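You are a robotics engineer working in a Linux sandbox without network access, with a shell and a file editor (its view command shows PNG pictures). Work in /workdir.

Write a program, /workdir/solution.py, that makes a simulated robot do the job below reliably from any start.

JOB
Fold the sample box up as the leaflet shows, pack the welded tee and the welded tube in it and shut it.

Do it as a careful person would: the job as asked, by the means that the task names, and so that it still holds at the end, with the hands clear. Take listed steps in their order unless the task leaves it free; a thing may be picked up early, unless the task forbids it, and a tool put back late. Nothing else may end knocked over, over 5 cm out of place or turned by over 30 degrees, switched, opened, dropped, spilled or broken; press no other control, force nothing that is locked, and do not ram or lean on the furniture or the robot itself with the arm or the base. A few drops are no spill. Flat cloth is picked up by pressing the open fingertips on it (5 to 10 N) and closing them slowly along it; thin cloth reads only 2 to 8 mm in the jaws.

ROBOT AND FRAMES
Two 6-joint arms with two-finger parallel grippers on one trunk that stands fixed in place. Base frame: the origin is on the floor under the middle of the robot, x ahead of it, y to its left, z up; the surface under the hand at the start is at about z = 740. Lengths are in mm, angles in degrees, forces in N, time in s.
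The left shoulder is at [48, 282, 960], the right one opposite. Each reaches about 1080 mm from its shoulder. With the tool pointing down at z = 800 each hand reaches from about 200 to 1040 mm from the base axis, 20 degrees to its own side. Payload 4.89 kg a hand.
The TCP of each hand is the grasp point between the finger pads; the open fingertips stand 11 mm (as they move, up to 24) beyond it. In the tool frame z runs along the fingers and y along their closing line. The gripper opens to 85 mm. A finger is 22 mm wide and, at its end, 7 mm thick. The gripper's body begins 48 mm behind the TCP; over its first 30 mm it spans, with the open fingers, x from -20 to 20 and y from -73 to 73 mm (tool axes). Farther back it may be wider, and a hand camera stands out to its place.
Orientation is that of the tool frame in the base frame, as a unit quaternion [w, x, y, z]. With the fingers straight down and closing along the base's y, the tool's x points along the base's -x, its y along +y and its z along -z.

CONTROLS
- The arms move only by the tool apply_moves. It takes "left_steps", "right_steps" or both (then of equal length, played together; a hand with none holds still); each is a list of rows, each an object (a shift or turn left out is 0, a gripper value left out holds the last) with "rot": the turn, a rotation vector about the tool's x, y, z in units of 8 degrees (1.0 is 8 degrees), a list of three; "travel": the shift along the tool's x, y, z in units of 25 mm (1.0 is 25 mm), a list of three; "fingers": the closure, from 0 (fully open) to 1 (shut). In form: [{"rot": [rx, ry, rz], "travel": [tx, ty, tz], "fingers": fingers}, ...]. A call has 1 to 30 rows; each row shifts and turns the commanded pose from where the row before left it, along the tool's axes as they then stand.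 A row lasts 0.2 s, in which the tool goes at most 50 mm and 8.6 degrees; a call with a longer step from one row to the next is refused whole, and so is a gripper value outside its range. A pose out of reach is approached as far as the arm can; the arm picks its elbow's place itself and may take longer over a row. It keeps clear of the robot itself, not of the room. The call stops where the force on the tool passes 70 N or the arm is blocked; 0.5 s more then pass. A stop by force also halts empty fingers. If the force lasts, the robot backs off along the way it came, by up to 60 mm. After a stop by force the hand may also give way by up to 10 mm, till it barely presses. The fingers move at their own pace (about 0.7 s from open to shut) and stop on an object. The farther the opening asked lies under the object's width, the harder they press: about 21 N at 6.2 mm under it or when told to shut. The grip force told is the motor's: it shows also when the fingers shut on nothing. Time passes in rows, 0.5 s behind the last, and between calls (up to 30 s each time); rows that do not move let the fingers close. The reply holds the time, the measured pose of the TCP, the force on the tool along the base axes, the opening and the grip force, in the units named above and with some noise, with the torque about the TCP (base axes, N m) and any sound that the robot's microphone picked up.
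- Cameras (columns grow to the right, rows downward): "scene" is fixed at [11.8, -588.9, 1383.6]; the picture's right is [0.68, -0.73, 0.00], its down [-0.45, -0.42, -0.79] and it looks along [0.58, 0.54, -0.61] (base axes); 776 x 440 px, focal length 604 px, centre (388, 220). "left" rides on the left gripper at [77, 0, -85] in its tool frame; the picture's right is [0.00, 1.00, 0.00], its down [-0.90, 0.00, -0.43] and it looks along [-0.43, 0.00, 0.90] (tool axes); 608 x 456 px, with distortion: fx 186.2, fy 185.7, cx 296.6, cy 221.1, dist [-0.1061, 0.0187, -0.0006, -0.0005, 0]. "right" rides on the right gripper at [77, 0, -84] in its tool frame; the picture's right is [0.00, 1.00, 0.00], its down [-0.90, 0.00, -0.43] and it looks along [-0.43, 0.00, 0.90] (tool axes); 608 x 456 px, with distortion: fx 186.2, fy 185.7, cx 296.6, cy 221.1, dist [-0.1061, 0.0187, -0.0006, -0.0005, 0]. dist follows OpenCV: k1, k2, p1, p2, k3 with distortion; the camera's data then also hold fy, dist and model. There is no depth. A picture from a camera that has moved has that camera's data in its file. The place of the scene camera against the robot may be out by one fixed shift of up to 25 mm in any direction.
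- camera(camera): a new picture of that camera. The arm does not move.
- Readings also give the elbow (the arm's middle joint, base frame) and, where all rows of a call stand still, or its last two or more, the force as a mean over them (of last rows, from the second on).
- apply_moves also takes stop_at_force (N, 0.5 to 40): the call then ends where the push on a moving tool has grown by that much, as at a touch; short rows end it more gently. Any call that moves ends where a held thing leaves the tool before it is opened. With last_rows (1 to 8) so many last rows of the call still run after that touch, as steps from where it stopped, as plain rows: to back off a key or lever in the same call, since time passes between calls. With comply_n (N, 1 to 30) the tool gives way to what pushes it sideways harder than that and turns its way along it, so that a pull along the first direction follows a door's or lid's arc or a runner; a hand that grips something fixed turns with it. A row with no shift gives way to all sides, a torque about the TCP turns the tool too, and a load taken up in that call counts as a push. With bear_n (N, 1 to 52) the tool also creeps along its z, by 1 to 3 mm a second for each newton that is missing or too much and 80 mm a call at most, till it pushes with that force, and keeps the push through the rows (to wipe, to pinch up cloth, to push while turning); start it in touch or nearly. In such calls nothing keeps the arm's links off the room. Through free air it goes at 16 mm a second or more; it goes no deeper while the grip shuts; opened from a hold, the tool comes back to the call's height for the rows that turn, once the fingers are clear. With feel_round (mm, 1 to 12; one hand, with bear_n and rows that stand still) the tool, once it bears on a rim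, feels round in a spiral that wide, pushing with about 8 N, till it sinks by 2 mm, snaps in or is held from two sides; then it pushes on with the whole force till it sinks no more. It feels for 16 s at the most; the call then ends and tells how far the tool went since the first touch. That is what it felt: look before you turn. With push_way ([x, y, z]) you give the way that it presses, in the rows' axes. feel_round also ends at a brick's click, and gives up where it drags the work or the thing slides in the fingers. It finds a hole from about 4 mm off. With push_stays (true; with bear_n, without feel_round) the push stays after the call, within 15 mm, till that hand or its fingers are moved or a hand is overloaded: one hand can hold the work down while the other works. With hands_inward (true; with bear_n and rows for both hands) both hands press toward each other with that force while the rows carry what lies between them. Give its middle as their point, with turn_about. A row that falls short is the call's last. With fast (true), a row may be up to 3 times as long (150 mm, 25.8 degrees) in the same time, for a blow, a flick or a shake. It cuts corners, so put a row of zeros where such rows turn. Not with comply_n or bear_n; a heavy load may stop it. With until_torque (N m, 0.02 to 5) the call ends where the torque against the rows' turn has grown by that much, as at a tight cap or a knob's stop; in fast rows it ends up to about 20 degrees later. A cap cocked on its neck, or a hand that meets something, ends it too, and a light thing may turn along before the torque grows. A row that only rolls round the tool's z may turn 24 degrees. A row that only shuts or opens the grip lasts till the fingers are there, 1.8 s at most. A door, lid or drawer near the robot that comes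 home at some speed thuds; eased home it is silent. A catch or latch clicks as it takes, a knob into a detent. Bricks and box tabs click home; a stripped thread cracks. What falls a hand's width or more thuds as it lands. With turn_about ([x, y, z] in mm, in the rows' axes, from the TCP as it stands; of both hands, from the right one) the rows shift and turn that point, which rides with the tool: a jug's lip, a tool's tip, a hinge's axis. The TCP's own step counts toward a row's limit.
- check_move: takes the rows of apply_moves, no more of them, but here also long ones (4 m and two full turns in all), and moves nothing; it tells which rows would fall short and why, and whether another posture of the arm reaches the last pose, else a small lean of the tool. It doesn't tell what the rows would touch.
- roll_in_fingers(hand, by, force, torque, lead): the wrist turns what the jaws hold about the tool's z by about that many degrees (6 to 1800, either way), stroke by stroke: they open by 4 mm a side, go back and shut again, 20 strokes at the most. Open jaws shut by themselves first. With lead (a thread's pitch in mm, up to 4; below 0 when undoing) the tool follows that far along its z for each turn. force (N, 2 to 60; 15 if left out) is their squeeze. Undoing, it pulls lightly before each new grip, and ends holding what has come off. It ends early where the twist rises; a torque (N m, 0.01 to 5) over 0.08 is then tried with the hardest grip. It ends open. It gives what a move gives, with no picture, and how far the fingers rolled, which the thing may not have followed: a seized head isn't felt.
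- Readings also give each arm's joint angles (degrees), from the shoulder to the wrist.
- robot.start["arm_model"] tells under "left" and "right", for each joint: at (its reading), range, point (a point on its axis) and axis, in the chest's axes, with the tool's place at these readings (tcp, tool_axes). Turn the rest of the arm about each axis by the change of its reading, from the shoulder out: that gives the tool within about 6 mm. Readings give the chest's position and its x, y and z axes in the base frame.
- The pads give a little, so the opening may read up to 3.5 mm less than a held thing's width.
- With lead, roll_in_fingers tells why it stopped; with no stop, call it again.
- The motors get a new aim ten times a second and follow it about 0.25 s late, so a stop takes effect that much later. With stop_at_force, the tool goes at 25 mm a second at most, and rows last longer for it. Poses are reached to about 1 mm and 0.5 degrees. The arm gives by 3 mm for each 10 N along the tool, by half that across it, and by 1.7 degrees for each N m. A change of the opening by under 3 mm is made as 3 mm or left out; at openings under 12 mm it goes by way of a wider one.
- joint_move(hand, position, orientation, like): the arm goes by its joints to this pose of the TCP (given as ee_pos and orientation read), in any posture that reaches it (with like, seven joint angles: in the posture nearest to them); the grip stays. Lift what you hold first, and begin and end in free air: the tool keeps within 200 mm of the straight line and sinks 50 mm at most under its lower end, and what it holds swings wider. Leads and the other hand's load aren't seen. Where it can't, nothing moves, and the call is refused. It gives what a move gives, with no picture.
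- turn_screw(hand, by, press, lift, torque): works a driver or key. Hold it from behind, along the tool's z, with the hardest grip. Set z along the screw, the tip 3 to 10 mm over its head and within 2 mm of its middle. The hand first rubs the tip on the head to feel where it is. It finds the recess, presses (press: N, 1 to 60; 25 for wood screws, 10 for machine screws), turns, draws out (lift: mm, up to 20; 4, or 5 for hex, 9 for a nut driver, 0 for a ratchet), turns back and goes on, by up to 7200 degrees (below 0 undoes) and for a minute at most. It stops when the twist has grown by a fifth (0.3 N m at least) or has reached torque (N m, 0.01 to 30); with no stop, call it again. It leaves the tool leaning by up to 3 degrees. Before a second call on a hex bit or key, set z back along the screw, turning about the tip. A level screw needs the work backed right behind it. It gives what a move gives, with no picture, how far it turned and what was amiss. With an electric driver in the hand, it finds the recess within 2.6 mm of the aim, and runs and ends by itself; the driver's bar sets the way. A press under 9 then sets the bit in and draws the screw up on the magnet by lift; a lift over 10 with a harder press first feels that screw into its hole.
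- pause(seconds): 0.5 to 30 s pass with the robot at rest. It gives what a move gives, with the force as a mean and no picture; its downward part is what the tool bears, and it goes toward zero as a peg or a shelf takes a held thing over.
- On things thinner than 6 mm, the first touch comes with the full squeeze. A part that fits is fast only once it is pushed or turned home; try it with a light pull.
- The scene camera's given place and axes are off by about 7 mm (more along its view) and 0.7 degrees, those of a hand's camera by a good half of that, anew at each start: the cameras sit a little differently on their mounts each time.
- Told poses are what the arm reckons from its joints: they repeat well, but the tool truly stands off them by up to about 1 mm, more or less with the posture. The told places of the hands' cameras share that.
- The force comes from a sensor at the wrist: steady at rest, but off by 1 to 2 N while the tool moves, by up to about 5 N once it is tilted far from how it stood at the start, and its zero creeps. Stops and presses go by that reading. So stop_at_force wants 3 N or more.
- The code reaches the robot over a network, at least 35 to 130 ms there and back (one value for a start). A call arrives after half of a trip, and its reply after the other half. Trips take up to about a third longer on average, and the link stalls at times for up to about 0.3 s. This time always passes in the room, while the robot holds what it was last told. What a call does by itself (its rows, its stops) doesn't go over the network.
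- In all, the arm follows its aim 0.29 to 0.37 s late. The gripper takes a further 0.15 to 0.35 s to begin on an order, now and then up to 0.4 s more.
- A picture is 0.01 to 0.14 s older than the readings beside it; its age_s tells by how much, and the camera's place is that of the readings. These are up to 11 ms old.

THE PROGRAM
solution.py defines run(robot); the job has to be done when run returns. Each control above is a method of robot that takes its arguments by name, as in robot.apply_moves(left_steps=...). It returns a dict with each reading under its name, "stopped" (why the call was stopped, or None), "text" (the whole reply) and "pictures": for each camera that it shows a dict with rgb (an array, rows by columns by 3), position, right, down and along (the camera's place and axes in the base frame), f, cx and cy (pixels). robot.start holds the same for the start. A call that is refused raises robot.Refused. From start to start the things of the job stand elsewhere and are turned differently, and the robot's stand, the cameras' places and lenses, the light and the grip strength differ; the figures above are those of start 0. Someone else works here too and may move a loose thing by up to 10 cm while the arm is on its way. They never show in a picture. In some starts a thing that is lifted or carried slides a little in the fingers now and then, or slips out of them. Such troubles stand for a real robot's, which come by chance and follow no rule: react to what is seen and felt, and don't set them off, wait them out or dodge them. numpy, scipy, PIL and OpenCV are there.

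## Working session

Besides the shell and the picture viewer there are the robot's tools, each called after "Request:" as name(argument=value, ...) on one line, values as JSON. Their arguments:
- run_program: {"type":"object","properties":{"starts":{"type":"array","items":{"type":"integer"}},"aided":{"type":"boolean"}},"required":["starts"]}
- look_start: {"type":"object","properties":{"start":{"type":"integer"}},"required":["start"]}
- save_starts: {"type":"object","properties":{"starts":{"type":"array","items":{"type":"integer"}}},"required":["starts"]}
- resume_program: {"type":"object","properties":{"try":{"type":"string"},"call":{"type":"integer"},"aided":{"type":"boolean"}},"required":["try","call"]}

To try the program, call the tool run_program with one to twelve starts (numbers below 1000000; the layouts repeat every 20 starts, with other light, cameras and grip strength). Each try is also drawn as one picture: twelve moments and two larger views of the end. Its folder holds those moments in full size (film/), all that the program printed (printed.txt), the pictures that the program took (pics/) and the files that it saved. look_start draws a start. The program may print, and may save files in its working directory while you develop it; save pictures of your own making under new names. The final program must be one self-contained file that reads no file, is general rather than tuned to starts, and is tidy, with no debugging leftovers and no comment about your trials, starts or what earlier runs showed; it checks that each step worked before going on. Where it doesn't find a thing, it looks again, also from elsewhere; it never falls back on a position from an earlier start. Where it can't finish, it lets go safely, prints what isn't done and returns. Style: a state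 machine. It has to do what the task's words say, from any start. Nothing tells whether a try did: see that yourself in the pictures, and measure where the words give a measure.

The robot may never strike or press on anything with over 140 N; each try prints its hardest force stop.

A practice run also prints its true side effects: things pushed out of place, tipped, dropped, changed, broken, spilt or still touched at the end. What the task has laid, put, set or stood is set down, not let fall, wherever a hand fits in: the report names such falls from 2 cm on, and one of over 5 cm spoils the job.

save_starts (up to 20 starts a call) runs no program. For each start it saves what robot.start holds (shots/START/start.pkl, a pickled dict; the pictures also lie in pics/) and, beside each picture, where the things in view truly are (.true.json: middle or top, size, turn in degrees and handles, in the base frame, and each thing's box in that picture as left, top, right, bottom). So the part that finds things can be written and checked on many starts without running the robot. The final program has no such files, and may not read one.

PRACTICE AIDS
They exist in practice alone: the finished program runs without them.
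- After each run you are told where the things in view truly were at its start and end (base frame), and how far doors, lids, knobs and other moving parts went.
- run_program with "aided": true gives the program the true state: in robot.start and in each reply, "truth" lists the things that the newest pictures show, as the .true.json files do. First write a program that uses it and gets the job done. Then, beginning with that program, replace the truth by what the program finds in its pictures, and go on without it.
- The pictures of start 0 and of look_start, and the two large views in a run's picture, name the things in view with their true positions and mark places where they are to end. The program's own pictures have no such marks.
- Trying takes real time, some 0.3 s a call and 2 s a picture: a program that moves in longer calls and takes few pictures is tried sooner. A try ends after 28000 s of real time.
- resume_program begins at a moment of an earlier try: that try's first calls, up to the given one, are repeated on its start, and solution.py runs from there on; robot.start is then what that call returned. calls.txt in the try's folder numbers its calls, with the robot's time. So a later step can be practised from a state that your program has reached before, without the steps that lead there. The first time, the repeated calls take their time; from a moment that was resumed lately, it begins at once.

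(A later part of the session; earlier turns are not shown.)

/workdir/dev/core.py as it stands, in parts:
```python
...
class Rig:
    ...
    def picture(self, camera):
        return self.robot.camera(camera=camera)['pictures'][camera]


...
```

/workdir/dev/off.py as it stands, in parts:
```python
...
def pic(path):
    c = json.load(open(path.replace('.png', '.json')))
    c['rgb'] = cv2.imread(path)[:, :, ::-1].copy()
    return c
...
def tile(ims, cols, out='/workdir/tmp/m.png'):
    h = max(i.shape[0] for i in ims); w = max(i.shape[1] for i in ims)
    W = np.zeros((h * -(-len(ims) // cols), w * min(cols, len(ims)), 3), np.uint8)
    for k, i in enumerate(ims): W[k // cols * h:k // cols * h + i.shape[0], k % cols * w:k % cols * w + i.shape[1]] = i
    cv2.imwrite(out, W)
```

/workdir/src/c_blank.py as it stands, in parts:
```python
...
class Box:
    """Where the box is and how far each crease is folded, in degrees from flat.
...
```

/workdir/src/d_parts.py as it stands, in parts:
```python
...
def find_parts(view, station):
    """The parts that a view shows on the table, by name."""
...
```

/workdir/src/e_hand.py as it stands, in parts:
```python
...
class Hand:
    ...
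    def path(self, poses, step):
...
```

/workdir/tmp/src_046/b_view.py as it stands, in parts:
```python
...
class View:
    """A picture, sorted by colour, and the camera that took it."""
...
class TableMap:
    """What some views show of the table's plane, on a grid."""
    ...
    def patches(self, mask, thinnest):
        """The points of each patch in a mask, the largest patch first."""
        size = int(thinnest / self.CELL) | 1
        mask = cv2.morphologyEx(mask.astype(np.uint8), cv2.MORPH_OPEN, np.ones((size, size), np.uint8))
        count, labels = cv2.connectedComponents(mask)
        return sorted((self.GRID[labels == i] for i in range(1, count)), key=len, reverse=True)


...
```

Request:
run_program(starts=[103,114,115,119,108,112], aided=true)

```text
start 103: the program ran to its end; ended at 126 s after 81 calls; force stops 0; side effects: none; picture: runs/049_start103/film.png
truly, at the start (base frame, mm): sample box middle [468.0, -41.0, 741.0], turned 17.0 degrees; welded tee middle [327.0, -296.0, 750.0], turned 152.0 degrees; sample box inside top [468.0, -40.0, 743.0], turned 17.0 degrees; welded tube middle [574.0, 280.0, 750.0], turned 84.0 degrees; leaflet middle [727.0, 2.0, 873.0], turned -89.0 degrees; sample box right back ear middle [549.0, 93.0, 742.0], turned to 0.0 degrees (shut 90.0, open 0.0); sample box right lid wing middle [509.0, 191.0, 741.0], turned to 0.0 degrees (shut 90.0, open 0.0); sample box inner wall middle [515.0, -196.0, 741.0], turned to -0.0 degrees (shut 90.0, open 0.0); sample box wall top middle [507.0, -170.0, 741.0], turned to -0.0 degrees (shut 90.0, open 0.0); sample box front wall middle [499.0, -143.0, 741.0], turned to -0.0 degrees (shut 90.0, open 0.0); sample box right side middle [580.0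, -8.0, 741.0], turned to 0.0 degrees (shut 90.0, open 0.0); sample box left front ear middle [388.0, -178.0, 742.0], turned to 0.0 degrees (shut 90.0, open 0.0); sample box right front ear middle [610.0, -111.0, 741.0], turned to -0.0 degrees (shut 90.0, open 0.0); sample box back wall middle [438.0, 60.0, 741.0], turned to -0.0 degrees (shut 90.0, open 0.0); sample box lid middle [408.0, 157.0, 741.0], turned to 0.0 degrees (shut 90.0, open 0.0); sample box left side middle [357.0, -75.0, 742.0], turned to -0.0 degrees (shut 90.0, open 0.0)
truly, at the end (base frame, mm): sample box middle [468.0, -41.0, 741.0], turned 17.0 degrees; welded tee middle [327.0, -296.0, 750.0], turned 152.0 degrees; sample box inside top [468.0, -40.0, 743.0], turned 17.0 degrees; welded tube middle [574.0, 280.0, 750.0], turned 84.0 degrees; sample box lid flap middle [381.0, 249.0, 742.0], turned to 0.0 degrees (shut 90.0, open 0.0); sample box right lid wing middle [509.0, 191.0, 741.0], turned to 0.0 degrees (shut 90.0, open 0.0); sample box lid middle [408.0, 157.0, 741.0], turned to 0.0 degrees (shut 90.0, open 0.0); yellow plug middle [443.0, 626.0, 748.0], turned -90.0 degrees; sample box right back ear middle [549.0, 93.0, 742.0], turned to 0.0 degrees (shut 90.0, open 0.0); sample box left lid wing middle [306.0, 130.0, 741.0], turned to 0.0 degrees (shut 90.0, open 0.0); sample box back wall middle [438.0, 60.0, 741.0], turned to -0.0 degrees (shut 90.0, open 0.0)
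truly, parts that move: sample box right back ear turns from 90 (shut) to 0 (open) degrees: 0 at the start, 0 to 0 on the way, 0 at the end; sample box right lid wing turns from 90 (shut) to 0 (open) degrees: 0 at the start, 0 to 0 on the way, 0 at the end; sample box inner wall turns from 90 (shut) to 0 (open) degrees: -0 at the start, -0 to -0 on the way, -0 at the end; sample box wall top turns from 90 (shut) to 0 (open) degrees: -0 at the start, -0 to -0 on the way, -0 at the end; sample box front wall turns from 90 (shut) to 0 (open) degrees: -0 at the start, -0 to -0 on the way, -0 at the end; sample box right side turns from 90 (shut) to 0 (open) degrees: 0 at the start, 0 to 0 on the way, 0 at the end; sample box left front ear turns from 90 (shut) to 0 (open) degrees: 0 at the start, 0 to 0 on the way, 0 at the end; sample box right front ear turns from 90 (shut) to 0 (open) degrees: -0 at the start, -0 to -0 on the way, -0 at the end
Could not make room for the folding: the tube is not to be seen.
Could not make room for the folding: the tube is not to be seen.
Could not make room for the folding: the tube is not to be seen.

start 114: the program ran to its end; ended at 1122 s after 448 calls; force stops 0; side effects: none; picture: runs/049_start114/film.png
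truly, at the start (base frame, mm): sample box middle [598.0, -42.0, 741.0], turned 161.0 degrees; welded tee middle [597.0, -433.0, 750.0], turned 0.0 degrees; sample box inside top [597.0, -44.0, 743.0], turned 161.0 degrees; welded tube middle [607.0, 268.0, 750.0], turned 127.0 degrees; sample box inner wall middle [650.0, 111.0, 741.0], turned to 0.0 degrees (shut 90.0, open 0.0); sample box wall top middle [641.0, 85.0, 741.0], turned to -0.0 degrees (shut 90.0, open 0.0); sample box front wall middle [632.0, 58.0, 741.0], turned to -0.0 degrees (shut 90.0, open 0.0); sample box lid flap middle [501.0, -330.0, 741.0], turned to 0.0 degrees (shut 90.0, open 0.0); sample box left lid wing middle [631.0, -276.0, 741.0], turned to 0.0 degrees (shut 90.0, open 0.0); sample box left front ear middle [742.0, 22.0, 741.0], turned to -0.0 degrees (shut 90.0, open 0.0); sample box right front ear middle [522.0, 97.0, 741.0], turned to -0.0 degrees (shut 90.0, open 0.0); sample box lid middle [532.0, -239.0, 741.0], turned to 0.0 degrees (shut 90.0, open 0.0); sample box right lid wing middle [430.0, -208.0, 741.0], turned to 0.0 degrees (shut 90.0, open 0.0); sample box left side middle [708.0, -79.0, 741.0], turned to 0.0 degrees (shut 90.0, open 0.0); sample box right side middle [488.0, -5.0, 741.0], turned to 0.0 degrees (shut 90.0, open 0.0); sample box left back ear middle [674.0, -180.0, 741.0], turned to 0.0 degrees (shut 90.0, open 0.0)
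truly, at the end (base frame, mm): sample box inside top [578.0, -8.0, 743.0], turned 178.0 degrees; sample box wall top middle [581.0, 72.0, 791.0], turned to 87.7 degrees (shut 90.0, open 0.0); sample box front wall middle [581.0, 76.0, 766.0], turned to 89.4 degrees (shut 90.0, open 0.0); sample box inner wall middle [581.0, 69.0, 767.0], turned to 91.5 degrees (shut 90.0, open 0.0); sample box lid flap middle [581.0, 64.0, 766.0], turned to 85.9 degrees (shut 90.0, open 0.0); sample box lid middle [578.0, -13.0, 789.0], turned to 93.9 degrees (shut 90.0, open 0.0); sample box left side middle [670.0, -10.0, 766.0], turned to 89.5 degrees (shut 90.0, open 0.0); sample box right lid wing middle [495.0, -7.0, 770.0], turned to 102.6 degrees (shut 90.0, open 0.0); sample box right side middle [486.0, -2.0, 766.0], turned to 89.5 degrees (shut 90.0, open 0.0); sample box back wall middle [575.0, -89.0, 766.0], turned to 87.6 degrees (shut 90.0, open 0.0); sample box right back ear middle [511.0, -82.0, 766.0], turned to 89.4 degrees (shut 90.0, open 0.0); leaflet middle [880.0, -72.0, 873.0], turned -91.0 degrees
truly, parts that move: sample box inner wall turns from 90 (shut) to 0 (open) degrees: 0 at the start, -3.8 to 108.9 on the way, 91.5 at the end; sample box wall top turns from 90 (shut) to 0 (open) degrees: -0 at the start, -0 to 98.2 on the way, 87.7 at the end; sample box front wall turns from 90 (shut) to 0 (open) degrees: -0 at the start, -0.2 to 90.6 on the way, 89.4 at the end; sample box lid flap turns from 90 (shut) to 0 (open) degrees: 0 at the start, -5.7 to 100.8 on the way, 85.9 at the end; sample box left lid wing turns from 90 (shut) to 0 (open) degrees: 0 at the start, 0 to 172 on the way, 102.6 at the end; sample box left front ear turns from 90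 (shut) to 0 (open) degrees: -0 at the start, -68.1 to 157.4 on the way, 89.6 at the end; sample box right front ear turns from 90 (shut) to 0 (open) degrees: -0 at the start, -67.7 to 158.7 on the way, 89.6 at the end; sample box lid turns from 90 (shut) to 0 (open) degrees: 0 at the start, -0.3 to 93.9 on the way, 93.9 at the end
The box is folded, packed and shut.

start 115: the program ran to its end; ended at 1134 s after 475 calls; force stops 0; side effects: none; picture: runs/049_start115/film.png
truly, at the start (base frame, mm): sample box middle [520.0, -108.0, 741.0], turned 24.0 degrees; welded tee middle [597.0, -391.0, 750.0], turned 9.0 degrees; sample box inside top [519.0, -107.0, 743.0], turned 24.0 degrees; welded tube middle [564.0, 232.0, 750.0], turned -28.0 degrees; sample box right lid wing middle [531.0, 127.0, 741.0], turned to 0.0 degrees (shut 90.0, open 0.0); sample box right back ear middle [583.0, 35.0, 741.0], turned to 0.0 degrees (shut 90.0, open 0.0); sample box lid middle [436.0, 81.0, 741.0], turned to -0.0 degrees (shut 90.0, open 0.0); sample box lid flap middle [397.0, 169.0, 741.0], turned to 0.0 degrees (shut 90.0, open 0.0); sample box inner wall middle [585.0, -256.0, 741.0], turned to -0.0 degrees (shut 90.0, open 0.0); sample box back wall middle [477.0, -11.0, 741.0], turned to -0.0 degrees (shut 90.0, open 0.0); sample box wall top middle [574.0, -231.0, 741.0], turned to -0.0 degrees (shut 90.0, open 0.0); sample box left front ear middle [457.0, -253.0, 741.0], turned to -0.0 degrees (shut 90.0, open 0.0); sample box front wall middle [563.0, -205.0, 741.0], turned to -0.0 degrees (shut 90.0, open 0.0); sample box right side middle [626.0, -61.0, 741.0], turned to 0.0 degrees (shut 90.0, open 0.0); sample box left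 lid wing middle [338.0, 41.0, 741.0], turned to 0.0 degrees (shut 90.0, open 0.0); sample box left back ear middle [371.0, -59.0, 741.0], turned to 0.0 degrees (shut 90.0, open 0.0)
truly, at the end (base frame, mm): sample box inside top [523.0, -39.0, 743.0], turned -2.0 degrees; sample box wall top middle [520.0, -120.0, 791.0], turned to 88.1 degrees (shut 90.0, open 0.0); sample box front wall middle [520.0, -123.0, 766.0], turned to 89.4 degrees (shut 90.0, open 0.0); sample box inner wall middle [521.0, -116.0, 767.0], turned to 91.1 degrees (shut 90.0, open 0.0); sample box lid flap middle [521.0, -111.0, 767.0], turned to 86.0 degrees (shut 90.0, open 0.0); sample box lid middle [523.0, -34.0, 789.0], turned to 93.7 degrees (shut 90.0, open 0.0); sample box right side middle [614.0, -44.0, 766.0], turned to 89.5 degrees (shut 90.0, open 0.0); sample box left lid wing middle [440.0, -34.0, 770.0], turned to 102.6 degrees (shut 90.0, open 0.0); sample box left side middle [431.0, -38.0, 766.0], turned to 89.5 degrees (shut 90.0, open 0.0); sample box back wall middle [525.0, 42.0, 766.0], turned to 87.6 degrees (shut 90.0, open 0.0); leaflet middle [824.0, -70.0, 873.0], turned -91.0 degrees; yellow plug middle [543.0, 527.0, 748.0], turned -90.0 degrees
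truly, parts that move: sample box right lid wing turns from 90 (shut) to 0 (open) degrees: 0 at the start, 0 to 172 on the way, 102.5 at the end; sample box right back ear turns from 90 (shut) to 0 (open) degrees: 0 at the start, -60.9 to 158.7 on the way, 89.4 at the end; sample box lid turns from 90 (shut) to 0 (open) degrees: -0 at the start, -0.3 to 93.7 on the way, 93.7 at the end; sample box lid flap turns from 90 (shut) to 0 (open) degrees: 0 at the start, -3.6 to 98.3 on the way, 86 at the end; sample box inner wall turns from 90 (shut) to 0 (open) degrees: -0 at the start, -2.1 to 108.6 on the way, 91.1 at the end; sample box back wall turns from 90 (shut) to 0 (open) degrees: -0 at the start, -0 to 90.6 on the way, 87.6 at the end; sample box wall top turns from 90 (shut) to 0 (open) degrees: -0 at the start, -0 to 98.2 on the way, 88.1 at the end; sample box left front ear turns from 90 (shut) to 0 (open) degrees: -0 at the start, -68.1 to 155.7 on the way, 89.6 at the end
Could not pack the tee and the tube: the right hand was stopped (stopped in row 16 (right hand): the held thing left the tool; the commanded pose is now the measured one).
The box is folded, packed and shut.

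start 119: the program ran to its end; ended at 1147 s after 501 calls; force stops 1, the hardest at 70 N; side effects: none; picture: runs/049_start119/film.png
truly, at the start (base frame, mm): sample box middle [428.0, 109.0, 741.0], turned 22.0 degrees; welded tee middle [576.0, -271.0, 750.0], turned 50.0 degrees; sample box inside top [428.0, 111.0, 743.0], turned 22.0 degrees; welded tube middle [515.0, 446.0, 750.0], turned -58.0 degrees; sample box inner wall middle [489.0, -41.0, 741.0], turned to -0.0 degrees (shut 90.0, open 0.0); sample box wall top middle [478.0, -15.0, 741.0], turned to -0.0 degrees (shut 90.0, open 0.0); sample box front wall middle [468.0, 11.0, 741.0], turned to -0.0 degrees (shut 90.0, open 0.0); sample box right lid wing middle [448.0, 344.0, 741.0], turned to 0.0 degrees (shut 90.0, open 0.0); sample box right front ear middle [576.0, 53.0, 741.0], turned to -0.0 degrees (shut 90.0, open 0.0); leaflet middle [710.0, 145.0, 873.0], turned -91.0 degrees; sample box right back ear middle [497.0, 251.0, 741.0], turned to 0.0 degrees (shut 90.0, open 0.0); sample box left front ear middle [361.0, -34.0, 741.0], turned to -0.0 degrees (shut 90.0, open 0.0); sample box right side middle [536.0, 153.0, 741.0], turned to 0.0 degrees (shut 90.0, open 0.0); yellow plug middle [443.0, 676.0, 748.0], turned -90.0 degrees; sample box lid middle [351.0, 302.0, 741.0], turned to -0.0 degrees (shut 90.0, open 0.0); sample box lid flap middle [315.0, 391.0, 741.0], turned to 0.0 degrees (shut 90.0, open 0.0)
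truly, at the end (base frame, mm): sample box inside top [424.0, 5.0, 743.0], turned 0.0 degrees; sample box wall top middle [424.0, -75.0, 791.0], turned to 86.7 degrees (shut 90.0, open 0.0); sample box front wall middle [424.0, -79.0, 766.0], turned to 89.4 degrees (shut 90.0, open 0.0); sample box inner wall middle [424.0, -72.0, 767.0], turned to 92.4 degrees (shut 90.0, open 0.0); sample box lid flap middle [424.0, -67.0, 766.0], turned to 85.8 degrees (shut 90.0, open 0.0); sample box lid middle [424.0, 10.0, 788.0], turned to 93.9 degrees (shut 90.0, open 0.0); sample box right side middle [515.0, 3.0, 766.0], turned to 89.5 degrees (shut 90.0, open 0.0); sample box left lid wing middle [341.0, 7.0, 770.0], turned to 102.7 degrees (shut 90.0, open 0.0); sample box left side middle [332.0, 3.0, 766.0], turned to 89.5 degrees (shut 90.0, open 0.0); sample box back wall middle [423.0, 86.0, 766.0], turned to 87.6 degrees (shut 90.0, open 0.0); leaflet middle [710.0, 145.0, 873.0], turned -91.0 degrees
truly, parts that move: sample box inner wall turns from 90 (shut) to 0 (open) degrees: -0 at the start, -5.6 to 111.4 on the way, 92.4 at the end; sample box wall top turns from 90 (shut) to 0 (open) degrees: -0 at the start, -0 to 98.5 on the way, 86.7 at the end; sample box front wall turns from 90 (shut) to 0 (open) degrees: -0 at the start, -0.2 to 90.6 on the way, 89.4 at the end; sample box right lid wing turns from 90 (shut) to 0 (open) degrees: 0 at the start, 0 to 172 on the way, 102.5 at the end; sample box right front ear turns from 90 (shut) to 0 (open) degrees: -0 at the start, -62.7 to 155.7 on the way, 89.6 at the end; sample box right back ear turns from 90 (shut) to 0 (open) degrees: 0 at the start, -62.6 to 156.7 on the way, 89.5 at the end; sample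 box left front ear turns from 90 (shut) to 0 (open) degrees: -0 at the start, -68.5 to 158.7 on the way, 89.6 at the end; sample box right side turns from 90 (shut) to 0 (open) degrees: 0 at the start, 0 to 155.8 on the way, 89.5 at the end
Could not make room for the folding: the left hand does not get to its place.
While drawing back: the left hand does not get to its place.
While drawing back: the right hand was stopped (stopped in row 1 (right hand): the force on the tool passed its limit at 70 N (the readings are from after the stop); the commanded pose is now the measured one).
Could not make room for the folding: the left hand does not get to its place.
While drawing back: the left hand does not get to its place.
While drawing back: the right hand does not get to its place.
The box is folded, packed and shut.

start 108: the program ran to its end; ended at 1175 s after 484 calls; force stops 1, the hardest at 70 N; side effects: none; picture: runs/049_start108/film.png
truly, at the start (base frame, mm): sample box middle [575.0, -95.0, 741.0], turned -12.0 degrees; welded tee middle [610.0, -363.0, 750.0], turned -33.0 degrees; sample box inside top [575.0, -93.0, 743.0], turned -12.0 degrees; welded tube middle [590.0, 336.0, 750.0], turned 25.0 degrees; sample box lid flap middle [637.0, 202.0, 741.0], turned to 0.0 degrees (shut 90.0, open 0.0); sample box inner wall middle [542.0, -253.0, 741.0], turned to 0.0 degrees (shut 90.0, open 0.0); sample box right lid wing middle [722.0, 89.0, 741.0], turned to 0.0 degrees (shut 90.0, open 0.0); sample box lid middle [618.0, 108.0, 741.0], turned to 0.0 degrees (shut 90.0, open 0.0); sample box wall top middle [547.0, -226.0, 741.0], turned to -0.0 degrees (shut 90.0, open 0.0); sample box front wall middle [553.0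, -199.0, 741.0], turned to -0.0 degrees (shut 90.0, open 0.0); sample box right front ear middle [666.0, -224.0, 741.0], turned to -0.0 degrees (shut 90.0, open 0.0); sample box left lid wing middle [515.0, 133.0, 741.0], turned to 0.0 degrees (shut 90.0, open 0.0); sample box left front ear middle [439.0, -176.0, 741.0], turned to -0.0 degrees (shut 90.0, open 0.0); sample box right back ear middle [710.0, -15.0, 741.0], turned to 0.0 degrees (shut 90.0, open 0.0); sample box back wall middle [597.0, 9.0, 741.0], turned to -0.0 degrees (shut 90.0, open 0.0); leaflet middle [872.0, -38.0, 873.0], turned -88.0 degrees
truly, at the end (base frame, mm): sample box inside top [576.0, -49.0, 743.0], turned -3.0 degrees; sample box wall top middle [572.0, -129.0, 791.0], turned to 87.0 degrees (shut 90.0, open 0.0); sample box front wall middle [572.0, -133.0, 766.0], turned to 89.4 degrees (shut 90.0, open 0.0); sample box inner wall middle [572.0, -125.0, 767.0], turned to 92.1 degrees (shut 90.0, open 0.0); sample box lid flap middle [573.0, -121.0, 766.0], turned to 85.8 degrees (shut 90.0, open 0.0); sample box left front ear middle [510.0, -126.0, 766.0], turned to 89.6 degrees (shut 90.0, open 0.0); sample box lid middle [576.0, -44.0, 788.0], turned to 93.9 degrees (shut 90.0, open 0.0); sample box right side middle [667.0, -55.0, 766.0], turned to 89.5 degrees (shut 90.0, open 0.0); sample box left lid wing middle [493.0, -43.0, 770.0], turned to 102.6 degrees (shut 90.0, open 0.0); sample box left side middle [484.0, -47.0, 766.0], turned to 89.5 degrees (shut 90.0, open 0.0); sample box back wall middle [580.0, 32.0, 766.0], turned to 87.6 degrees (shut 90.0, open 0.0); leaflet middle [872.0, -38.0, 873.0], turned -88.0 degrees; yellow plug middle [593.0, 627.0,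 748.0], turned -90.0 degrees
truly, parts that move: sample box lid flap turns from 90 (shut) to 0 (open) degrees: 0 at the start, -2.8 to 100.3 on the way, 85.8 at the end; sample box inner wall turns from 90 (shut) to 0 (open) degrees: 0 at the start, -6 to 109.6 on the way, 92.1 at the end; sample box right lid wing turns from 90 (shut) to 0 (open) degrees: 0 at the start, 0 to 172 on the way, 102.6 at the end; sample box lid turns from 90 (shut) to 0 (open) degrees: 0 at the start, -0.3 to 93.9 on the way, 93.9 at the end; sample box wall top turns from 90 (shut) to 0 (open) degrees: -0 at the start, -0 to 98.2 on the way, 87 at the end; sample box front wall turns from 90 (shut) to 0 (open) degrees: -0 at the start, -0.2 to 90.8 on the way, 89.4 at the end; sample box right front ear turns from 90 (shut) to 0 (open) degrees: -0 at the start, -68.2 to 155.4 on the way, 89.6 at the end; sample box left lid wing turns from 90 (shut) to 0 (open) degrees: 0 at the start, 0 to 172 on the way, 102.6 at the end
Could not make room for the folding: the right hand was stopped (stopped in row 3 (right hand): the force on the tool passed its limit at 70 N (the readings are from after the stop); the commanded pose is now the measured one).
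The box is folded, packed and shut.

start 112: the program ran to its end; ended at 1080 s after 428 calls; force stops 0; side effects: none; picture: runs/049_start112/film.png
truly, at the start (base frame, mm): sample box middle [526.0, 20.0, 741.0], turned -11.0 degrees; welded tee middle [722.0, -265.0, 750.0], turned -47.0 degrees; sample box inside top [527.0, 21.0, 743.0], turned -11.0 degrees; welded tube middle [486.0, 440.0, 750.0], turned -65.0 degrees; sample box inner wall middle [495.0, -139.0, 741.0], turned to 0.0 degrees (shut 90.0, open 0.0); sample box wall top middle [501.0, -112.0, 741.0], turned to -0.0 degrees (shut 90.0, open 0.0); sample box front wall middle [506.0, -85.0, 741.0], turned to -0.0 degrees (shut 90.0, open 0.0); sample box right front ear middle [620.0, -108.0, 741.0], turned to -0.0 degrees (shut 90.0, open 0.0); sample box right side middle [640.0, -3.0, 741.0], turned to 0.0 degrees (shut 90.0, open 0.0); sample box left front ear middle [392.0, -64.0, 741.0], turned to -0.0 degrees (shut 90.0, open 0.0); sample box lid middle [566.0, 223.0, 741.0], turned to 0.0 degrees (shut 90.0, open 0.0); sample box left lid wing middle [463.0, 246.0, 741.0], turned to 0.0 degrees (shut 90.0, open 0.0); sample box lid flap middle [585.0, 318.0, 741.0], turned to 0.0 degrees (shut 90.0, open 0.0); sample box back wall middle [547.0, 124.0, 741.0], turned to -0.0 degrees (shut 90.0, open 0.0); sample box right lid wing middle [671.0, 206.0, 741.0], turned to 0.0 degrees (shut 90.0, open 0.0); sample box left side middle [412.0, 42.0, 741.0], turned to 0.0 degrees (shut 90.0, open 0.0)
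truly, at the end (base frame, mm): sample box inside top [527.0, 6.0, 743.0], turned -1.0 degrees; sample box wall top middle [525.0, -75.0, 791.0], turned to 88.0 degrees (shut 90.0, open 0.0); sample box front wall middle [525.0, -78.0, 766.0], turned to 89.4 degrees (shut 90.0, open 0.0); sample box inner wall middle [526.0, -71.0, 767.0], turned to 91.2 degrees (shut 90.0, open 0.0); sample box lid flap middle [526.0, -66.0, 767.0], turned to 86.0 degrees (shut 90.0, open 0.0); sample box lid middle [527.0, 11.0, 789.0], turned to 93.7 degrees (shut 90.0, open 0.0); sample box right side middle [619.0, 2.0, 766.0], turned to 89.5 degrees (shut 90.0, open 0.0); sample box left lid wing middle [445.0, 10.0, 770.0], turned to 102.7 degrees (shut 90.0, open 0.0); sample box left side middle [436.0, 6.0, 766.0], turned to 89.5 degrees (shut 90.0, open 0.0); sample box back wall middle [529.0, 87.0, 766.0], turned to 87.6 degrees (shut 90.0, open 0.0); leaflet middle [816.0, 38.0, 873.0], turned -93.0 degrees; yellow plug middle [543.0, 626.0, 748.0], turned -90.0 degrees
truly, parts that move: sample box inner wall turns from 90 (shut) to 0 (open) degrees: 0 at the start, -3 to 109.4 on the way, 91.2 at the end; sample box wall top turns from 90 (shut) to 0 (open) degrees: -0 at the start, -0 to 98.1 on the way, 88 at the end; sample box front wall turns from 90 (shut) to 0 (open) degrees: -0 at the start, -0.2 to 90.5 on the way, 89.4 at the end; sample box right front ear turns from 90 (shut) to 0 (open) degrees: -0 at the start, -63.8 to 155.5 on the way, 89.6 at the end; sample box right side turns from 90 (shut) to 0 (open) degrees: 0 at the start, 0 to 156.2 on the way, 89.5 at the end; sample box left front ear turns from 90 (shut) to 0 (open) degrees: -0 at the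 start, -70.2 to 157.9 on the way, 89.6 at the end; sample box lid turns from 90 (shut) to 0 (open) degrees: 0 at the start, -0.3 to 93.7 on the way, 93.7 at the end; sample box left lid wing turns from 90 (shut) to 0 (open) degrees: 0 at the start, -0.2 to 172 on the way, 102.7 at the end
The box is folded, packed and shut.
```

```bash
cd /workdir; sed -n 28,60p runs/049_start103/log.txt | cut -c1-170; echo; grep -n -B12 -A12 "TROUBLE" runs/049_start108/log.txt | cut -c1-190 | head -50
```

```text
#38 61s hop.fly l tip 109 301 130 F 0 0 1 w85 oF -0 1 -0 |  
#40 64s hop.fly l tip 84 215 190 F 0 1 0 w85 oF -0 -0 -0 |  
#42 67s hop.fly l tip 136 388 190 F -1 -0 -0 w85 oF -0 0 -0 |  
#43 TROUBLE the tube is not to be seen
#44 pause | 
#45 71s back_off.retreat l tip 136 388 240 F 0 0 -0 w85 oF -0 0 -0 |  
#46 72s retreat.fly l tip 136 388 250 F -0 0 -0 w85 oF -0 0 -0 |  
#47 pause | 
== clear #47 72s
#48 77s hop.fly r tip -57 -126 171 F -0 1 0 w85 oF 0 0 0 |  
#49 77s look F q0.99 467,-42/16.8 x-0.5 y-1.2 yaw-0.2 
#50 79s hop.fly l tip 82 332 260 F 0 0 0 w85 oF 0 0 0 |  
#51 81s hop.fly r tip -95 -251 170 F -0 0 -0 w85 oF 0 0 0 |  
#53 84s hop.fly r tip -175 -519 259 F 0 0 -0 w85 oF 0 0 0 |  
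#54 87s hop.fly l tip 108 300 131 F -0 -0 0 w85 oF -1 0 -0 |  
#56 90s hop.fly l tip 82 214 190 F 0 0 0 w85 oF -0 -1 -0 |  
#58 93s hop.fly l tip 135 386 190 F -0 0 0 w85 oF -0 -0 -0 |  
#59 TROUBLE the tube is not to be seen
#60 pause | 
#61 96s back_off.retreat l tip 135 386 239 F -0 1 -0 w85 oF -0 -0 -1 |  
#62 97s retreat.fly l tip 135 386 249 F -0 0 0 w85 oF -1 -0 -1 |  
#63 pause | 
== clear #63 97s
#64 102s hop.fly r tip -58 -126 171 F -0 0 -0 w85 oF 0 0 0 |  
#65 104s hop.fly r tip -56 -127 170 F -0 0 -0 w85 oF 0 0 0 |  
#66 104s look F q0.99 467,-42/16.8 x-0.7 y-1.0 yaw-0.2 
#67 106s hop.fly l tip 83 332 260 F 0 0 0 w85 oF -0 -0 -0 |  
#68 108s hop.fly r tip -93 -252 170 F -0 0 -0 w85 oF 0 0 0 |  
#70 111s hop.fly r tip -173 -521 259 F -0 0 -0 w85 oF 0 0 0 |  
#71 112s hop.fly r tip -174 -519 261 F -0 0 -0 w85 oF 0 0 0 |  
#72 114s hop.fly l tip 111 303 131 F -0 0 1 w85 oF 1 -0 -0 |  
#74 117s hop.fly l tip 85 217 190 F 0 0 0 w85 oF -0 0 -0 |  
#76 120s hop.fly l tip 137 389 191 F 0 -1 0 w85 oF -0 -0 -1 |  

101-#113 214s swing.release l tip -20 259 9 F 1 0 -1 w0 oF -1 -1 6 |  
102-#114 215s release.fly l tip -21 259 100 F 0 -0 -1 w0 oF -1 -1 6 |  
103-#115 217s swing.release r tip 0 -39 21 F 0 -1 -1 w0 oF 1 -0 -1 |  
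104-#116 218s release.fly r tip 0 -40 110 F 0 0 -0 w0 oF 1 -0 -0 |  
105-#117 220s hop.fly l tip 42 215 171 F 0 0 -0 w85 oF -0 -1 -0 |  
106-#118 222s hop.fly r tip 43 -85 170 F -0 -0 -0 w85 oF 0 -0 -0 |  
107-#119 222s look F q1.00 555,-96/-1.7 x-0.0 y-0.9 yaw+0.3 
108-#120 225s hop.fly l tip 37 316 261 F 0 -0 -1 w85 oF 0 -0 -0 |  
109-#121 227s press_flat.fly r tip 0 -0 16 F 0 0 0 w70 oF 0 0 -1 |  
110-#122 229s press_flat.touch r tip 0 -0 4 F -0 -0 2 w70 oF 1 -0 -0 |  ['stopped in row 4 (right hand): the force on the tool changed by as muc']
111-#123 230s press_flat.bear r tip 0 0 4 F -4 -2 15 w72 oF -0 -0 -0 |  
112-#124 231s slide.bear r tip 1 1 4 F -1 -1 3 w70 oF 0 0 -0 | @555,-94,741/-2/0 ['stopped in row 3 (right hand): the force on the tool passed its limit ']
113:#124 TROUBLE the right hand was stopped (stopped in row 3 (right hand): the force on the tool passed its limit at 70 N (the readings are from after the stop); the commanded pose is now t
114-#125 pause | 
115-#126 pause | 
116-#127 236s back_off.retreat r tip 0 1 53 F 0 -0 -1 w70 oF 0 0 0 |  
117-#128 237s retreat.fly r tip -0 1 170 F 0 -0 -1 w70 oF -0 -0 -0 |  
118-== clear #128 237s
119-#129 239s hop.fly r tip 48 -82 170 F -0 0 0 w85 oF -0 -0 0 |  
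120-#130 239s look F q1.00 555,-95/-1.6 x+0.3 y-0.8 yaw+0.4 
121-#131 242s press_flat.fly r tip -0 1 15 F 0 -0 0 w70 oF 0 0 -0 |  
122-#132 244s press_flat.touch r tip -0 1 4 F -0 0 2 w70 oF 0 -0 -0 |  ['stopped in row 4 (right hand): the force on the tool changed by as muc']
123-#133 245s press_flat.bear r tip -0 1 4 F -4 -1 14 w72 oF 0 -0 -0 |  
124-#134 247s slide.bear r tip 3 13 4 F -0 1 2 w70 oF 0 0 -0 | @559,-87,741/-2/0 ['stopped in row 5 (right hand): the held thing left the tool; the comma']
125-#135 250s slide.bear r tip 9 64 4 F -2 -5 12 w72 oF 1 -0 -0 | @564,-63,741/-2/0 
```

```bash
cd /workdir; awk '/== clear/{f=1} f' runs/049_start119/log.txt | cut -c1-180 | sed -n 1,85p
```

```text
== clear #30 42s
#31 51s hop.fly r tip -76 -249 170 F 0 -0 0 w85 oF -0 -0 0 |  
#32 51s look F q0.98 428,108/21.9 x+0.4 y-0.6 yaw-0.1 
#33 52s hop.fly l tip 104 197 260 F -0 0 0 w85 oF 0 -1 0 |  
#34 54s hop.fly r tip -125 -369 170 F -0 1 -0 w85 oF -1 0 0 |  
#36 57s hop.fly r tip -229 -629 261 F -0 0 0 w85 oF -0 0 -0 |  
#37 60s hop.fly l tip 179 290 130 F -0 0 0 w85 oF 0 -0 0 |  
#38 part tube m0.92 516 445 122 err 1 -1 0
#39 64s pick.fly l tip 207 280 45 F 0 1 0 w56 oF -1 0 0 |  
#40 66s pick.touch l tip 206 280 10 F 0 -0 0 w56 oF -1 0 0 |  
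#41 68s pick.grip l tip 206 280 5 F -0 0 0 w20 oF -1 0 0 | tube@515,446,750/-57/0 
#42 70s park_a_part.pick l tip 206 280 32 F -0 -0 -0 w20 oF -1 1 0 | tube@515,446,776/-57/0 
#43 76s park_a_part.carry l tip 29 54 31 F 0 1 0 w20 oF -0 0 0 | tube@435,170,776/0/0 
#44 82s park_a_part.carry l tip -232 -302 32 F 0 0 -0 w20 oF -1 -0 -0 | tube@326,-259,776/0/0 
#45 85s carry.touch l tip -232 -302 6 F 0 0 1 w20 oF -0 0 -0 | tube@326,-259,750/0/0 ['stopped in row 11 (left hand): the force on the tool changed by as muc']
#46 87s carry.grip l tip -232 -302 7 F -0 0 1 w34 oF -0 -0 0 |  
#47 88s carry.fly l tip -232 -303 116 F -0 0 0 w34 oF -0 0 0 |  
#48 94s hop.fly l tip 106 195 262 F -0 -0 -0 w85 oF -0 -1 0 |  
#49 94s hop.fly l tip 104 196 260 F 0 0 0 w85 oF -0 -0 0 |  
#50 98s hop.fly r tip -177 -325 130 F 0 -0 1 w85 oF -0 0 0 |  
#51 part tube m0.95 326 -259 181 err 0 0 1
#52 100s hop.fly r tip -76 -248 170 F -0 -1 -0 w85 oF -1 0 0 |  
#53 100s look F q0.98 428,108/21.9 x+0.2 y-0.7 yaw-0.1 
#54 103s hop.fly l tip 78 132 170 F -0 0 0 w85 oF -0 -1 -0 |  
#55 106s press_flat.fly r tip -2 -41 14 F 0 0 1 w0 oF -0 0 1 |  
#56 106s press_flat.fly r tip 0 -40 15 F 0 -0 0 w0 oF 0 1 0 |  
#57 108s press_flat.touch r tip 0 -40 3 F 0 -1 2 w0 oF -0 0 0 |  ['stopped in row 4 (right hand): the force on the tool changed by as muc']
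#58 110s press_flat.bear r tip 0 -40 3 F -1 -1 8 w0 oF -0 0 -0 |  
#59 112s press_flat.fly l tip -0 261 15 F -0 -0 0 w0 oF -1 -1 6 |  
#60 113s press_flat.touch l tip -0 261 3 F 0 0 2 w0 oF -1 -1 6 |  ['stopped in row 4 (left hand): the force on the tool changed by as much']
#61 115s press_flat.bear l tip -0 261 2 F -5 1 24 w0 oF -0 -1 5 |  
#62 120s swing.bear l tip 110 239 2 F -10 4 26 w0 oF 1 -1 8 | @462,113,741/6/0 
#63 122s swing.release l tip 112 238 14 F -0 0 0 w0 oF -0 -1 6 |  
#64 123s release.fly l tip 112 238 105 F -0 -0 -0 w0 oF 0 -1 6 |  
#65 124s swing.release r tip 0 -40 21 F -0 -0 -1 w0 oF -0 -0 -0 |  
#66 126s release.fly r tip 1 -40 111 F 0 -0 -0 w0 oF -0 -0 -0 |  
#67 128s hop.fly l tip 25 49 170 F 3 34 2 w82 oF -2 -34 -2 |  
#68 129s hop.fly l tip 25 49 170 F 3 34 2 w82 oF -3 -34 -2 |  
#69 130s hop.fly l tip 25 49 170 F 3 34 2 w82 oF -3 -34 -2 |  
#69 TROUBLE the left hand does not get to its place
#70 pause | 
#71 133s back_off.retreat l tip 23 50 208 F 4 33 -14 w79 oF -3 -33 14 |  
#72 134s retreat.fly l tip 23 50 208 F 4 32 -15 w79 oF -3 -33 15 |  
#73 135s retreat.fly l tip 23 50 208 F 4 32 -14 w79 oF -3 -33 14 |  
#74 135s retreat.fly l tip 23 50 208 F 4 32 -14 w79 oF -3 -33 15 |  
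#74 TROUBLE the left hand does not get to its place
#75 pause | 
#76 138s retreat.grip r tip 17 -41 118 F -3 -33 14 w14 oF 4 33 -14 |  
#77 140s back_off.retreat r tip 14 -46 149 F 1 -38 -26 w14 oF -1 38 26 |  
#78 141s retreat.fly r tip 15 -46 152 F 1 -39 -27 w14 oF -1 39 27 |  
#79 142s retreat.fly r tip 16 -40 171 F 1 -0 0 w14 oF 0 0 -0 |  ['stopped in row 1 (right hand): the force on the tool passed its limit ']
#79 TROUBLE the right hand was stopped (stopped in row 1 (right hand): the force on the tool passed its limit at 70 N (the readings are from after the stop); the commanded pose is 
== clear #79 142s
#80 146s hop.fly r tip 23 -260 175 F 1 -0 0 w85 oF 0 -0 0 |  
#81 147s hop.fly r tip 23 -258 170 F 0 -0 1 w85 oF 0 -0 0 |  
#82 147s look F q0.99 462,112/5.7 x-0.3 y-0.7 yaw-0.3 
#83 149s hop.fly l tip 6 138 264 F -0 -0 1 w85 oF 0 -1 1 |  
#84 150s hop.fly l tip 4 138 261 F -0 -0 0 w85 oF 0 -0 1 |  
#85 151s hop.fly l tip 3 138 259 F 0 0 0 w85 oF 0 -1 1 |  
#86 154s press_flat.fly r tip -0 1 15 F 0 -1 1 w70 oF 0 0 0 |  
#87 155s press_flat.touch r tip -0 1 4 F 0 -0 2 w70 oF 1 0 0 |  ['stopped in row 4 (right hand): the force on the tool changed by as muc']
#88 158s press_flat.bear r tip 0 1 3 F -2 -4 20 w63 oF 0 -0 0 |  
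#89 160s slide.bear r tip -43 6 -1 F 6 -1 10 w73 oF 0 -0 0 | @423,112,741/4/0 
#90 161s slide.release r tip -46 5 10 F 0 -1 -0 w67 oF 0 -0 0 | @422,112,741/3/0 ['stopped in row 4 (right hand): the held thing left the tool; the comma']
#91 162s slide.release r tip -43 6 19 F 0 -1 -0 w70 oF 0 0 0 |  
#92 163s release.fly r tip -43 5 109 F -0 -0 0 w70 oF 0 0 0 |  
#93 166s hop.fly r tip 8 -265 170 F 0 0 0 w85 oF -0 -0 0 |  
#94 166s look F q0.99 422,111/3.5 x+0.1 y-0.7 yaw+0.5 
#95 169s hop.fly l tip 38 147 169 F -0 -0 0 w85 oF 0 0 0 |  
#96 171s press_flat.fly r tip 0 -40 14 F 0 -1 1 w0 oF -0 0 0 |  
#97 173s press_flat.touch r tip 1 -39 3 F 1 -0 1 w0 oF -0 -0 0 |  ['stopped in row 4 (right hand): the force on the tool changed by as muc']
#98 174s press_flat.bear r tip 1 -39 3 F -1 -2 8 w0 oF -0 -0 0 |  
#99 176s press_flat.fly l tip -1 261 15 F -0 -0 0 w0 oF -1 -1 6 |  
#100 177s press_flat.fly l tip 0 260 15 F -0 -0 -0 w0 oF 0 -2 6 |  
#101 179s press_flat.touch l tip 1 260 3 F 0 0 1 w0 oF -0 -1 5 |  ['stopped in row 4 (left hand): the force on the tool changed by as much']
#102 180s press_flat.bear l tip 1 260 2 F -4 -0 24 w0 oF 1 -0 5 |  
#103 182s swing.bear l tip 16 260 2 F -11 1 23 w0 oF 1 -0 5 | @427,112,741/1/0 
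#104 183s swing.release l tip 19 260 14 F -0 -0 -0 w0 oF 0 -1 6 |  
#105 185s release.fly l tip 19 259 105 F 0 -0 -0 w0 oF 1 -1 6 |  
#106 186s swing.release r tip -0 -40 21 F 0 -0 -0 w0 oF 0 0 -0 |  
#107 187s release.fly r tip -0 -40 111 F 0 -1 -0 w0 oF 0 0 -0 |  
#108 190s hop.fly l tip 30 44 169 F -0 31 1 w83 oF -0 -30 0 |  
#109 191s hop.fly l tip 30 43 169 F -0 33 1 w83 oF -0 -33 -0 |  
#110 192s hop.fly l tip 30 43 169 F -0 33 1 w83 oF 0 -33 -0 |  
#110 TROUBLE the left hand does not get to its place
```

```bash
cd /workdir; cat dev/off.py dev/show.py; ls runs/049_start103/pics | head -50 | tr '\n' ' '; sed -n 1,30p runs/049_start103/log.txt | cut -c1-150
```

```text
"""Offline access to the source parts."""
import sys, json, glob, pickle, time
G = {}
for f in sorted(glob.glob('/workdir/src/*.py')):
    exec(compile(open(f).read(), f, 'exec'), globals())
def pic(path):
    c = json.load(open(path.replace('.png', '.json')))
    c['rgb'] = cv2.imread(path)[:, :, ::-1].copy()
    return c
def overlay(view, box, s=2):
    im = cv2.resize(view.picture['rgb'][:, :, ::-1], None, fx=s, fy=s, interpolation=cv2.INTER_CUBIC)
    pt = lambda p: tuple(np.round(((p + 0.5) * s - 0.5) * 16).astype(int))
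    for o in box.outlines():
        cv2.polylines(im, [np.round(((view.project(o) + 0.5) * s - 0.5) * 16).astype(np.int32)], True, (255, 0, 0), 1, cv2.LINE_AA, 4)
    kept, face, px, out = box.silhouette(view)
    if len(kept):
        sh = view.rim(px, out, 2)
        for p, o, d in zip(px, out, sh):
            cv2.circle(im, pt(p + (0 if np.isnan(d) else d) * o), 24, (0, 0, 255) if np.isnan(d) else (0, 255, 255), -1, cv2.LINE_AA, 4)
    return im
def tile(ims, cols, out='/workdir/tmp/m.png'):
    h = max(i.shape[0] for i in ims); w = max(i.shape[1] for i in ims)
    W = np.zeros((h * -(-len(ims) // cols), w * min(cols, len(ims)), 3), np.uint8)
    for k, i in enumerate(ims): W[k // cols * h:k // cols * h + i.shape[0], k % cols * w:k % cols * w + i.shape[1]] = i
    cv2.imwrite(out, W)
"""show.py run n1 n2 ... [t]: overlays of looks (estimate, or truth with t)."""
import sys; sys.path.insert(0,'/workdir/dev')
from off import *
def looks(run):
    d=glob.glob('/workdir/runs/%s*'%run)[0]
    out=pickle.load(open(d+'/looks.pkl','rb'))
    for L in out: L['dir']=d
    return out
_idx={}
def path_of(d,n,h):
    if isinstance(h,str): return '%s/pics/%03d_%s.png'%(d,{122:152,131:163}[n],h)
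    if d not in _idx: _idx[d]=[(f,json.load(open(f))) for f in sorted(glob.glob(d+'/pics/*.json')) if 'true' not in f]
    return min(_idx[d],key=lambda t:np.linalg.norm(np.array(t[1]['position'])-h[1])+100*abs(t[1].get('age_s',0)-h[2])+0.001*abs(int(t[0].split('/')[-1].split('_')[0])-n*1.15))[0].replace('.json','.png')
def views_of(L): return [View(pic(path_of(L['dir'],n,h)),m) for n,h,m in L['pics']]
def box_of(L,key):
    b=Box(0,0,0,L['side']); b.state.update(L[key]); return b
if __name__=='__main__':
    key='truth' if 't' in sys.argv else 'after'; ns=[int(a) for a in sys.argv[2:] if a.isdigit()]
    ims=[]
    for L in looks(sys.argv[1]):
        for v,p in zip(views_of(L),L['pics']) if any(p[0] in ns for p in L['pics']) else ():
            im=overlay(v,box_of(L,key),2 if len(ns)<3 else 1.5); ims.append(im[:int(im.shape[0]*0.75)])
    tile(ims,2 if len(ims)>2 else 1)
000_left.json 000_left.png 000_right.json 000_right.png 000_scene.json 000_scene.png 006_left.json 006_left.png 007_right.json 007_right.png 008_scene.json 008_scene.png 013_left.json 013_left.png 015_left.json 015_left.png 018_left.json 018_left.png 020_left.json 020_left.png 024_left.json 024_left.png 026_right.json 026_right.png 029_right.json 029_right.png 032_right.json 032_right.png 034_right.json 034_right.png 038_right.json 038_right.png 041_right.json 041_right.png 044_right.json 044_right.png 048_left.json 048_left.png 051_left.json 051_left.png 053_left.json 053_left.png 061_right.json 061_right.png 064_right.json 064_right.png 068_left.json 068_left.png 071_left.json 071_left.png start @468,-41,741/17/0 tee@327,-296,750/152/0 tube@574,280,750/84/0
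== survey #0 0s
#1 1s survey.fly l tip 621 157 1050 F 0 0 -0 w85 oF 0 0 -0 |  
#2 2s survey.fly r tip 517 -217 1050 F -0 0 -1 w85 oF -0 0 0 |  
#3 4s survey.fly l tip 500 300 1040 F 0 0 0 w85 oF -0 0 -1 |  
#4 5s survey.fly r tip 500 -300 1040 F -0 0 -0 w85 oF 0 0 0 |  
#8 8s survey.fly l tip 140 360 300 F 0 -0 0 w85 oF 0 1 -0 |  
#9 9s survey.fly r tip -64 -309 300 F -0 0 -0 w85 oF 0 -0 0 |  
#10 11s calibrate.fly l tip 60 156 171 F 0 0 0 w85 oF -0 0 -0 |  
#12 14s calibrate.fly l tip -10 63 171 F 0 0 0 w85 oF 0 1 -0 |  
#14 19s calibrate.fly l tip -10 63 171 F 0 -0 0 w85 oF -0 0 -0 |  
#16 22s calibrate.fly l tip 20 23 171 F -0 -0 -0 w85 oF -0 0 -0 |  
#18 26s calibrate.fly l tip 124 366 261 F -0 -0 0 w85 oF -0 0 -0 |  
#19 27s calibrate.fly l tip 124 366 260 F -0 0 0 w85 oF -0 0 -0 |  
#21 30s calibrate.fly r tip -2 -53 170 F -0 -0 -0 w85 oF -1 0 1 |  
#23 33s calibrate.fly r tip -9 64 171 F -0 -0 0 w85 oF -0 0 0 |  
#25 38s calibrate.fly r tip -9 63 170 F -1 0 0 w85 oF -0 0 0 |  
#27 41s calibrate.fly r tip 38 80 171 F -0 1 -0 w85 oF -0 0 0 |  
#29 44s calibrate.fly r tip -77 -299 260 F 0 -0 -0 w85 oF -0 -0 0 |  
#30 45s calibrate.fly r tip -75 -299 260 F -1 0 -0 w85 oF -0 0 0 |  
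station 415 -30 -0.1 q1.00 [ 0.3 -2.1 -1.3 -0.2 -0.   0.2] [-0.3  0.4  2.3 -0.1 -0.4  0. ]
== clear #31 45s
#32 52s hop.fly r tip -56 -128 169 F -0 -0 -0 w85 oF -0 0 0 |  
#33 52s look F q0.99 467,-42/16.7 x-0.6 y-1.2 yaw-0.3 
#34 54s hop.fly l tip 82 333 260 F 1 0 0 w85 oF 0 -0 -0 |  
#35 56s hop.fly r tip -94 -252 170 F -0 0 0 w85 oF -0 0 0 |  
#37 59s hop.fly r tip -174 -520 260 F -0 0 -1 w85 oF 1 -0 0 |  
#38 61s hop.fly l tip 109 301 130 F 0 0 1 w85 oF -0 1 -0 |  
#40 64s hop.fly l tip 84 215 190 F 0 1 0 w85 oF -0 -0 -0 |  
#42 67s hop.fly l tip 136 388 190 F -1 -0 -0 w85 oF -0 0 -0 |  
```

```bash
cd /workdir; cat > tmp/p1.py <<'E'
import sys; sys.path.insert(0,'/workdir/dev')
from off import *
st=Box(415,-30,0,1); ims=[]
for n in ('048_left','051_left','053_left'):
    v=View(pic(f'runs/049_start103/pics/{n}.png'),np.array([0.3,-2.1,-1.3,-.2,0,.2]))
    im=v.picture['rgb'][:,:,::-1].copy()
    m=np.dstack([v.other,v.table,v.card]).astype(np.uint8)*200
    ims+= [im,m]
    ch=TableMap([v],10)
    for patch in ch.patches(ch.other,9)[:6]:
        print(n,len(patch),np.round(np.hstack(cv2.minAreaRect(patch[:,:2].astype(np.float32)))))
    print({k:(p.match,p.state) for k,p in find_parts(v,st).items()})
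tile(ims,2)
E
rm -f tmp/m.png; python3 tmp/p1.py
```

```text
048_left 8913 [ 773. -228.  208.  722.   39.]
048_left 2645 [756. 156. 114. 330.  90.]
048_left 1038 [927. -37.  71. 206.  60.]
048_left 999 [930. 595. 204.  71.  32.]
048_left 755 [564. 692. 136.  64.  72.]
048_left 618 [873. 416.  87. 102.  90.]
{'tee': (np.float64(0.9035004730368968), {'x': np.float64(579.5615844726562), 'y': np.float64(276.4923095703125), 'yaw': 82.87498474121094})}
051_left 19757 [ 804. -150. 1146.  390.   90.]
051_left 932 [699. 368. 198.  69.  25.]
051_left 780 [555. 685. 150.  61.  72.]
051_left 614 [878. 700.  93.  99.  90.]
051_left 293 [575. 279.  98.  28.  85.]
051_left 272 [414. 620.  33. 114.  90.]
{'tee': (np.float64(0.8824306472919419), {'x': np.float64(579.1473388671875), 'y': np.float64(277.9437255859375), 'yaw': 85.03025817871094})}
053_left 20650 [ 804.   33. 1140.  390.   90.]
053_left 880 [694. 546. 186.  67.  27.]
053_left 841 [569. 685. 139.  83.  81.]
053_left 303 [574. 277.  94.  30.  83.]
053_left 234 [404. 624.  24. 129.  90.]
053_left 173 [976. -12.  54.  45.  90.]
{'tee': (np.float64(0.9136786188579017), {'x': np.float64(578.1314086914062), 'y': np.float64(279.86688232421875), 'yaw': np.float64(85.2901611328125)})}
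```

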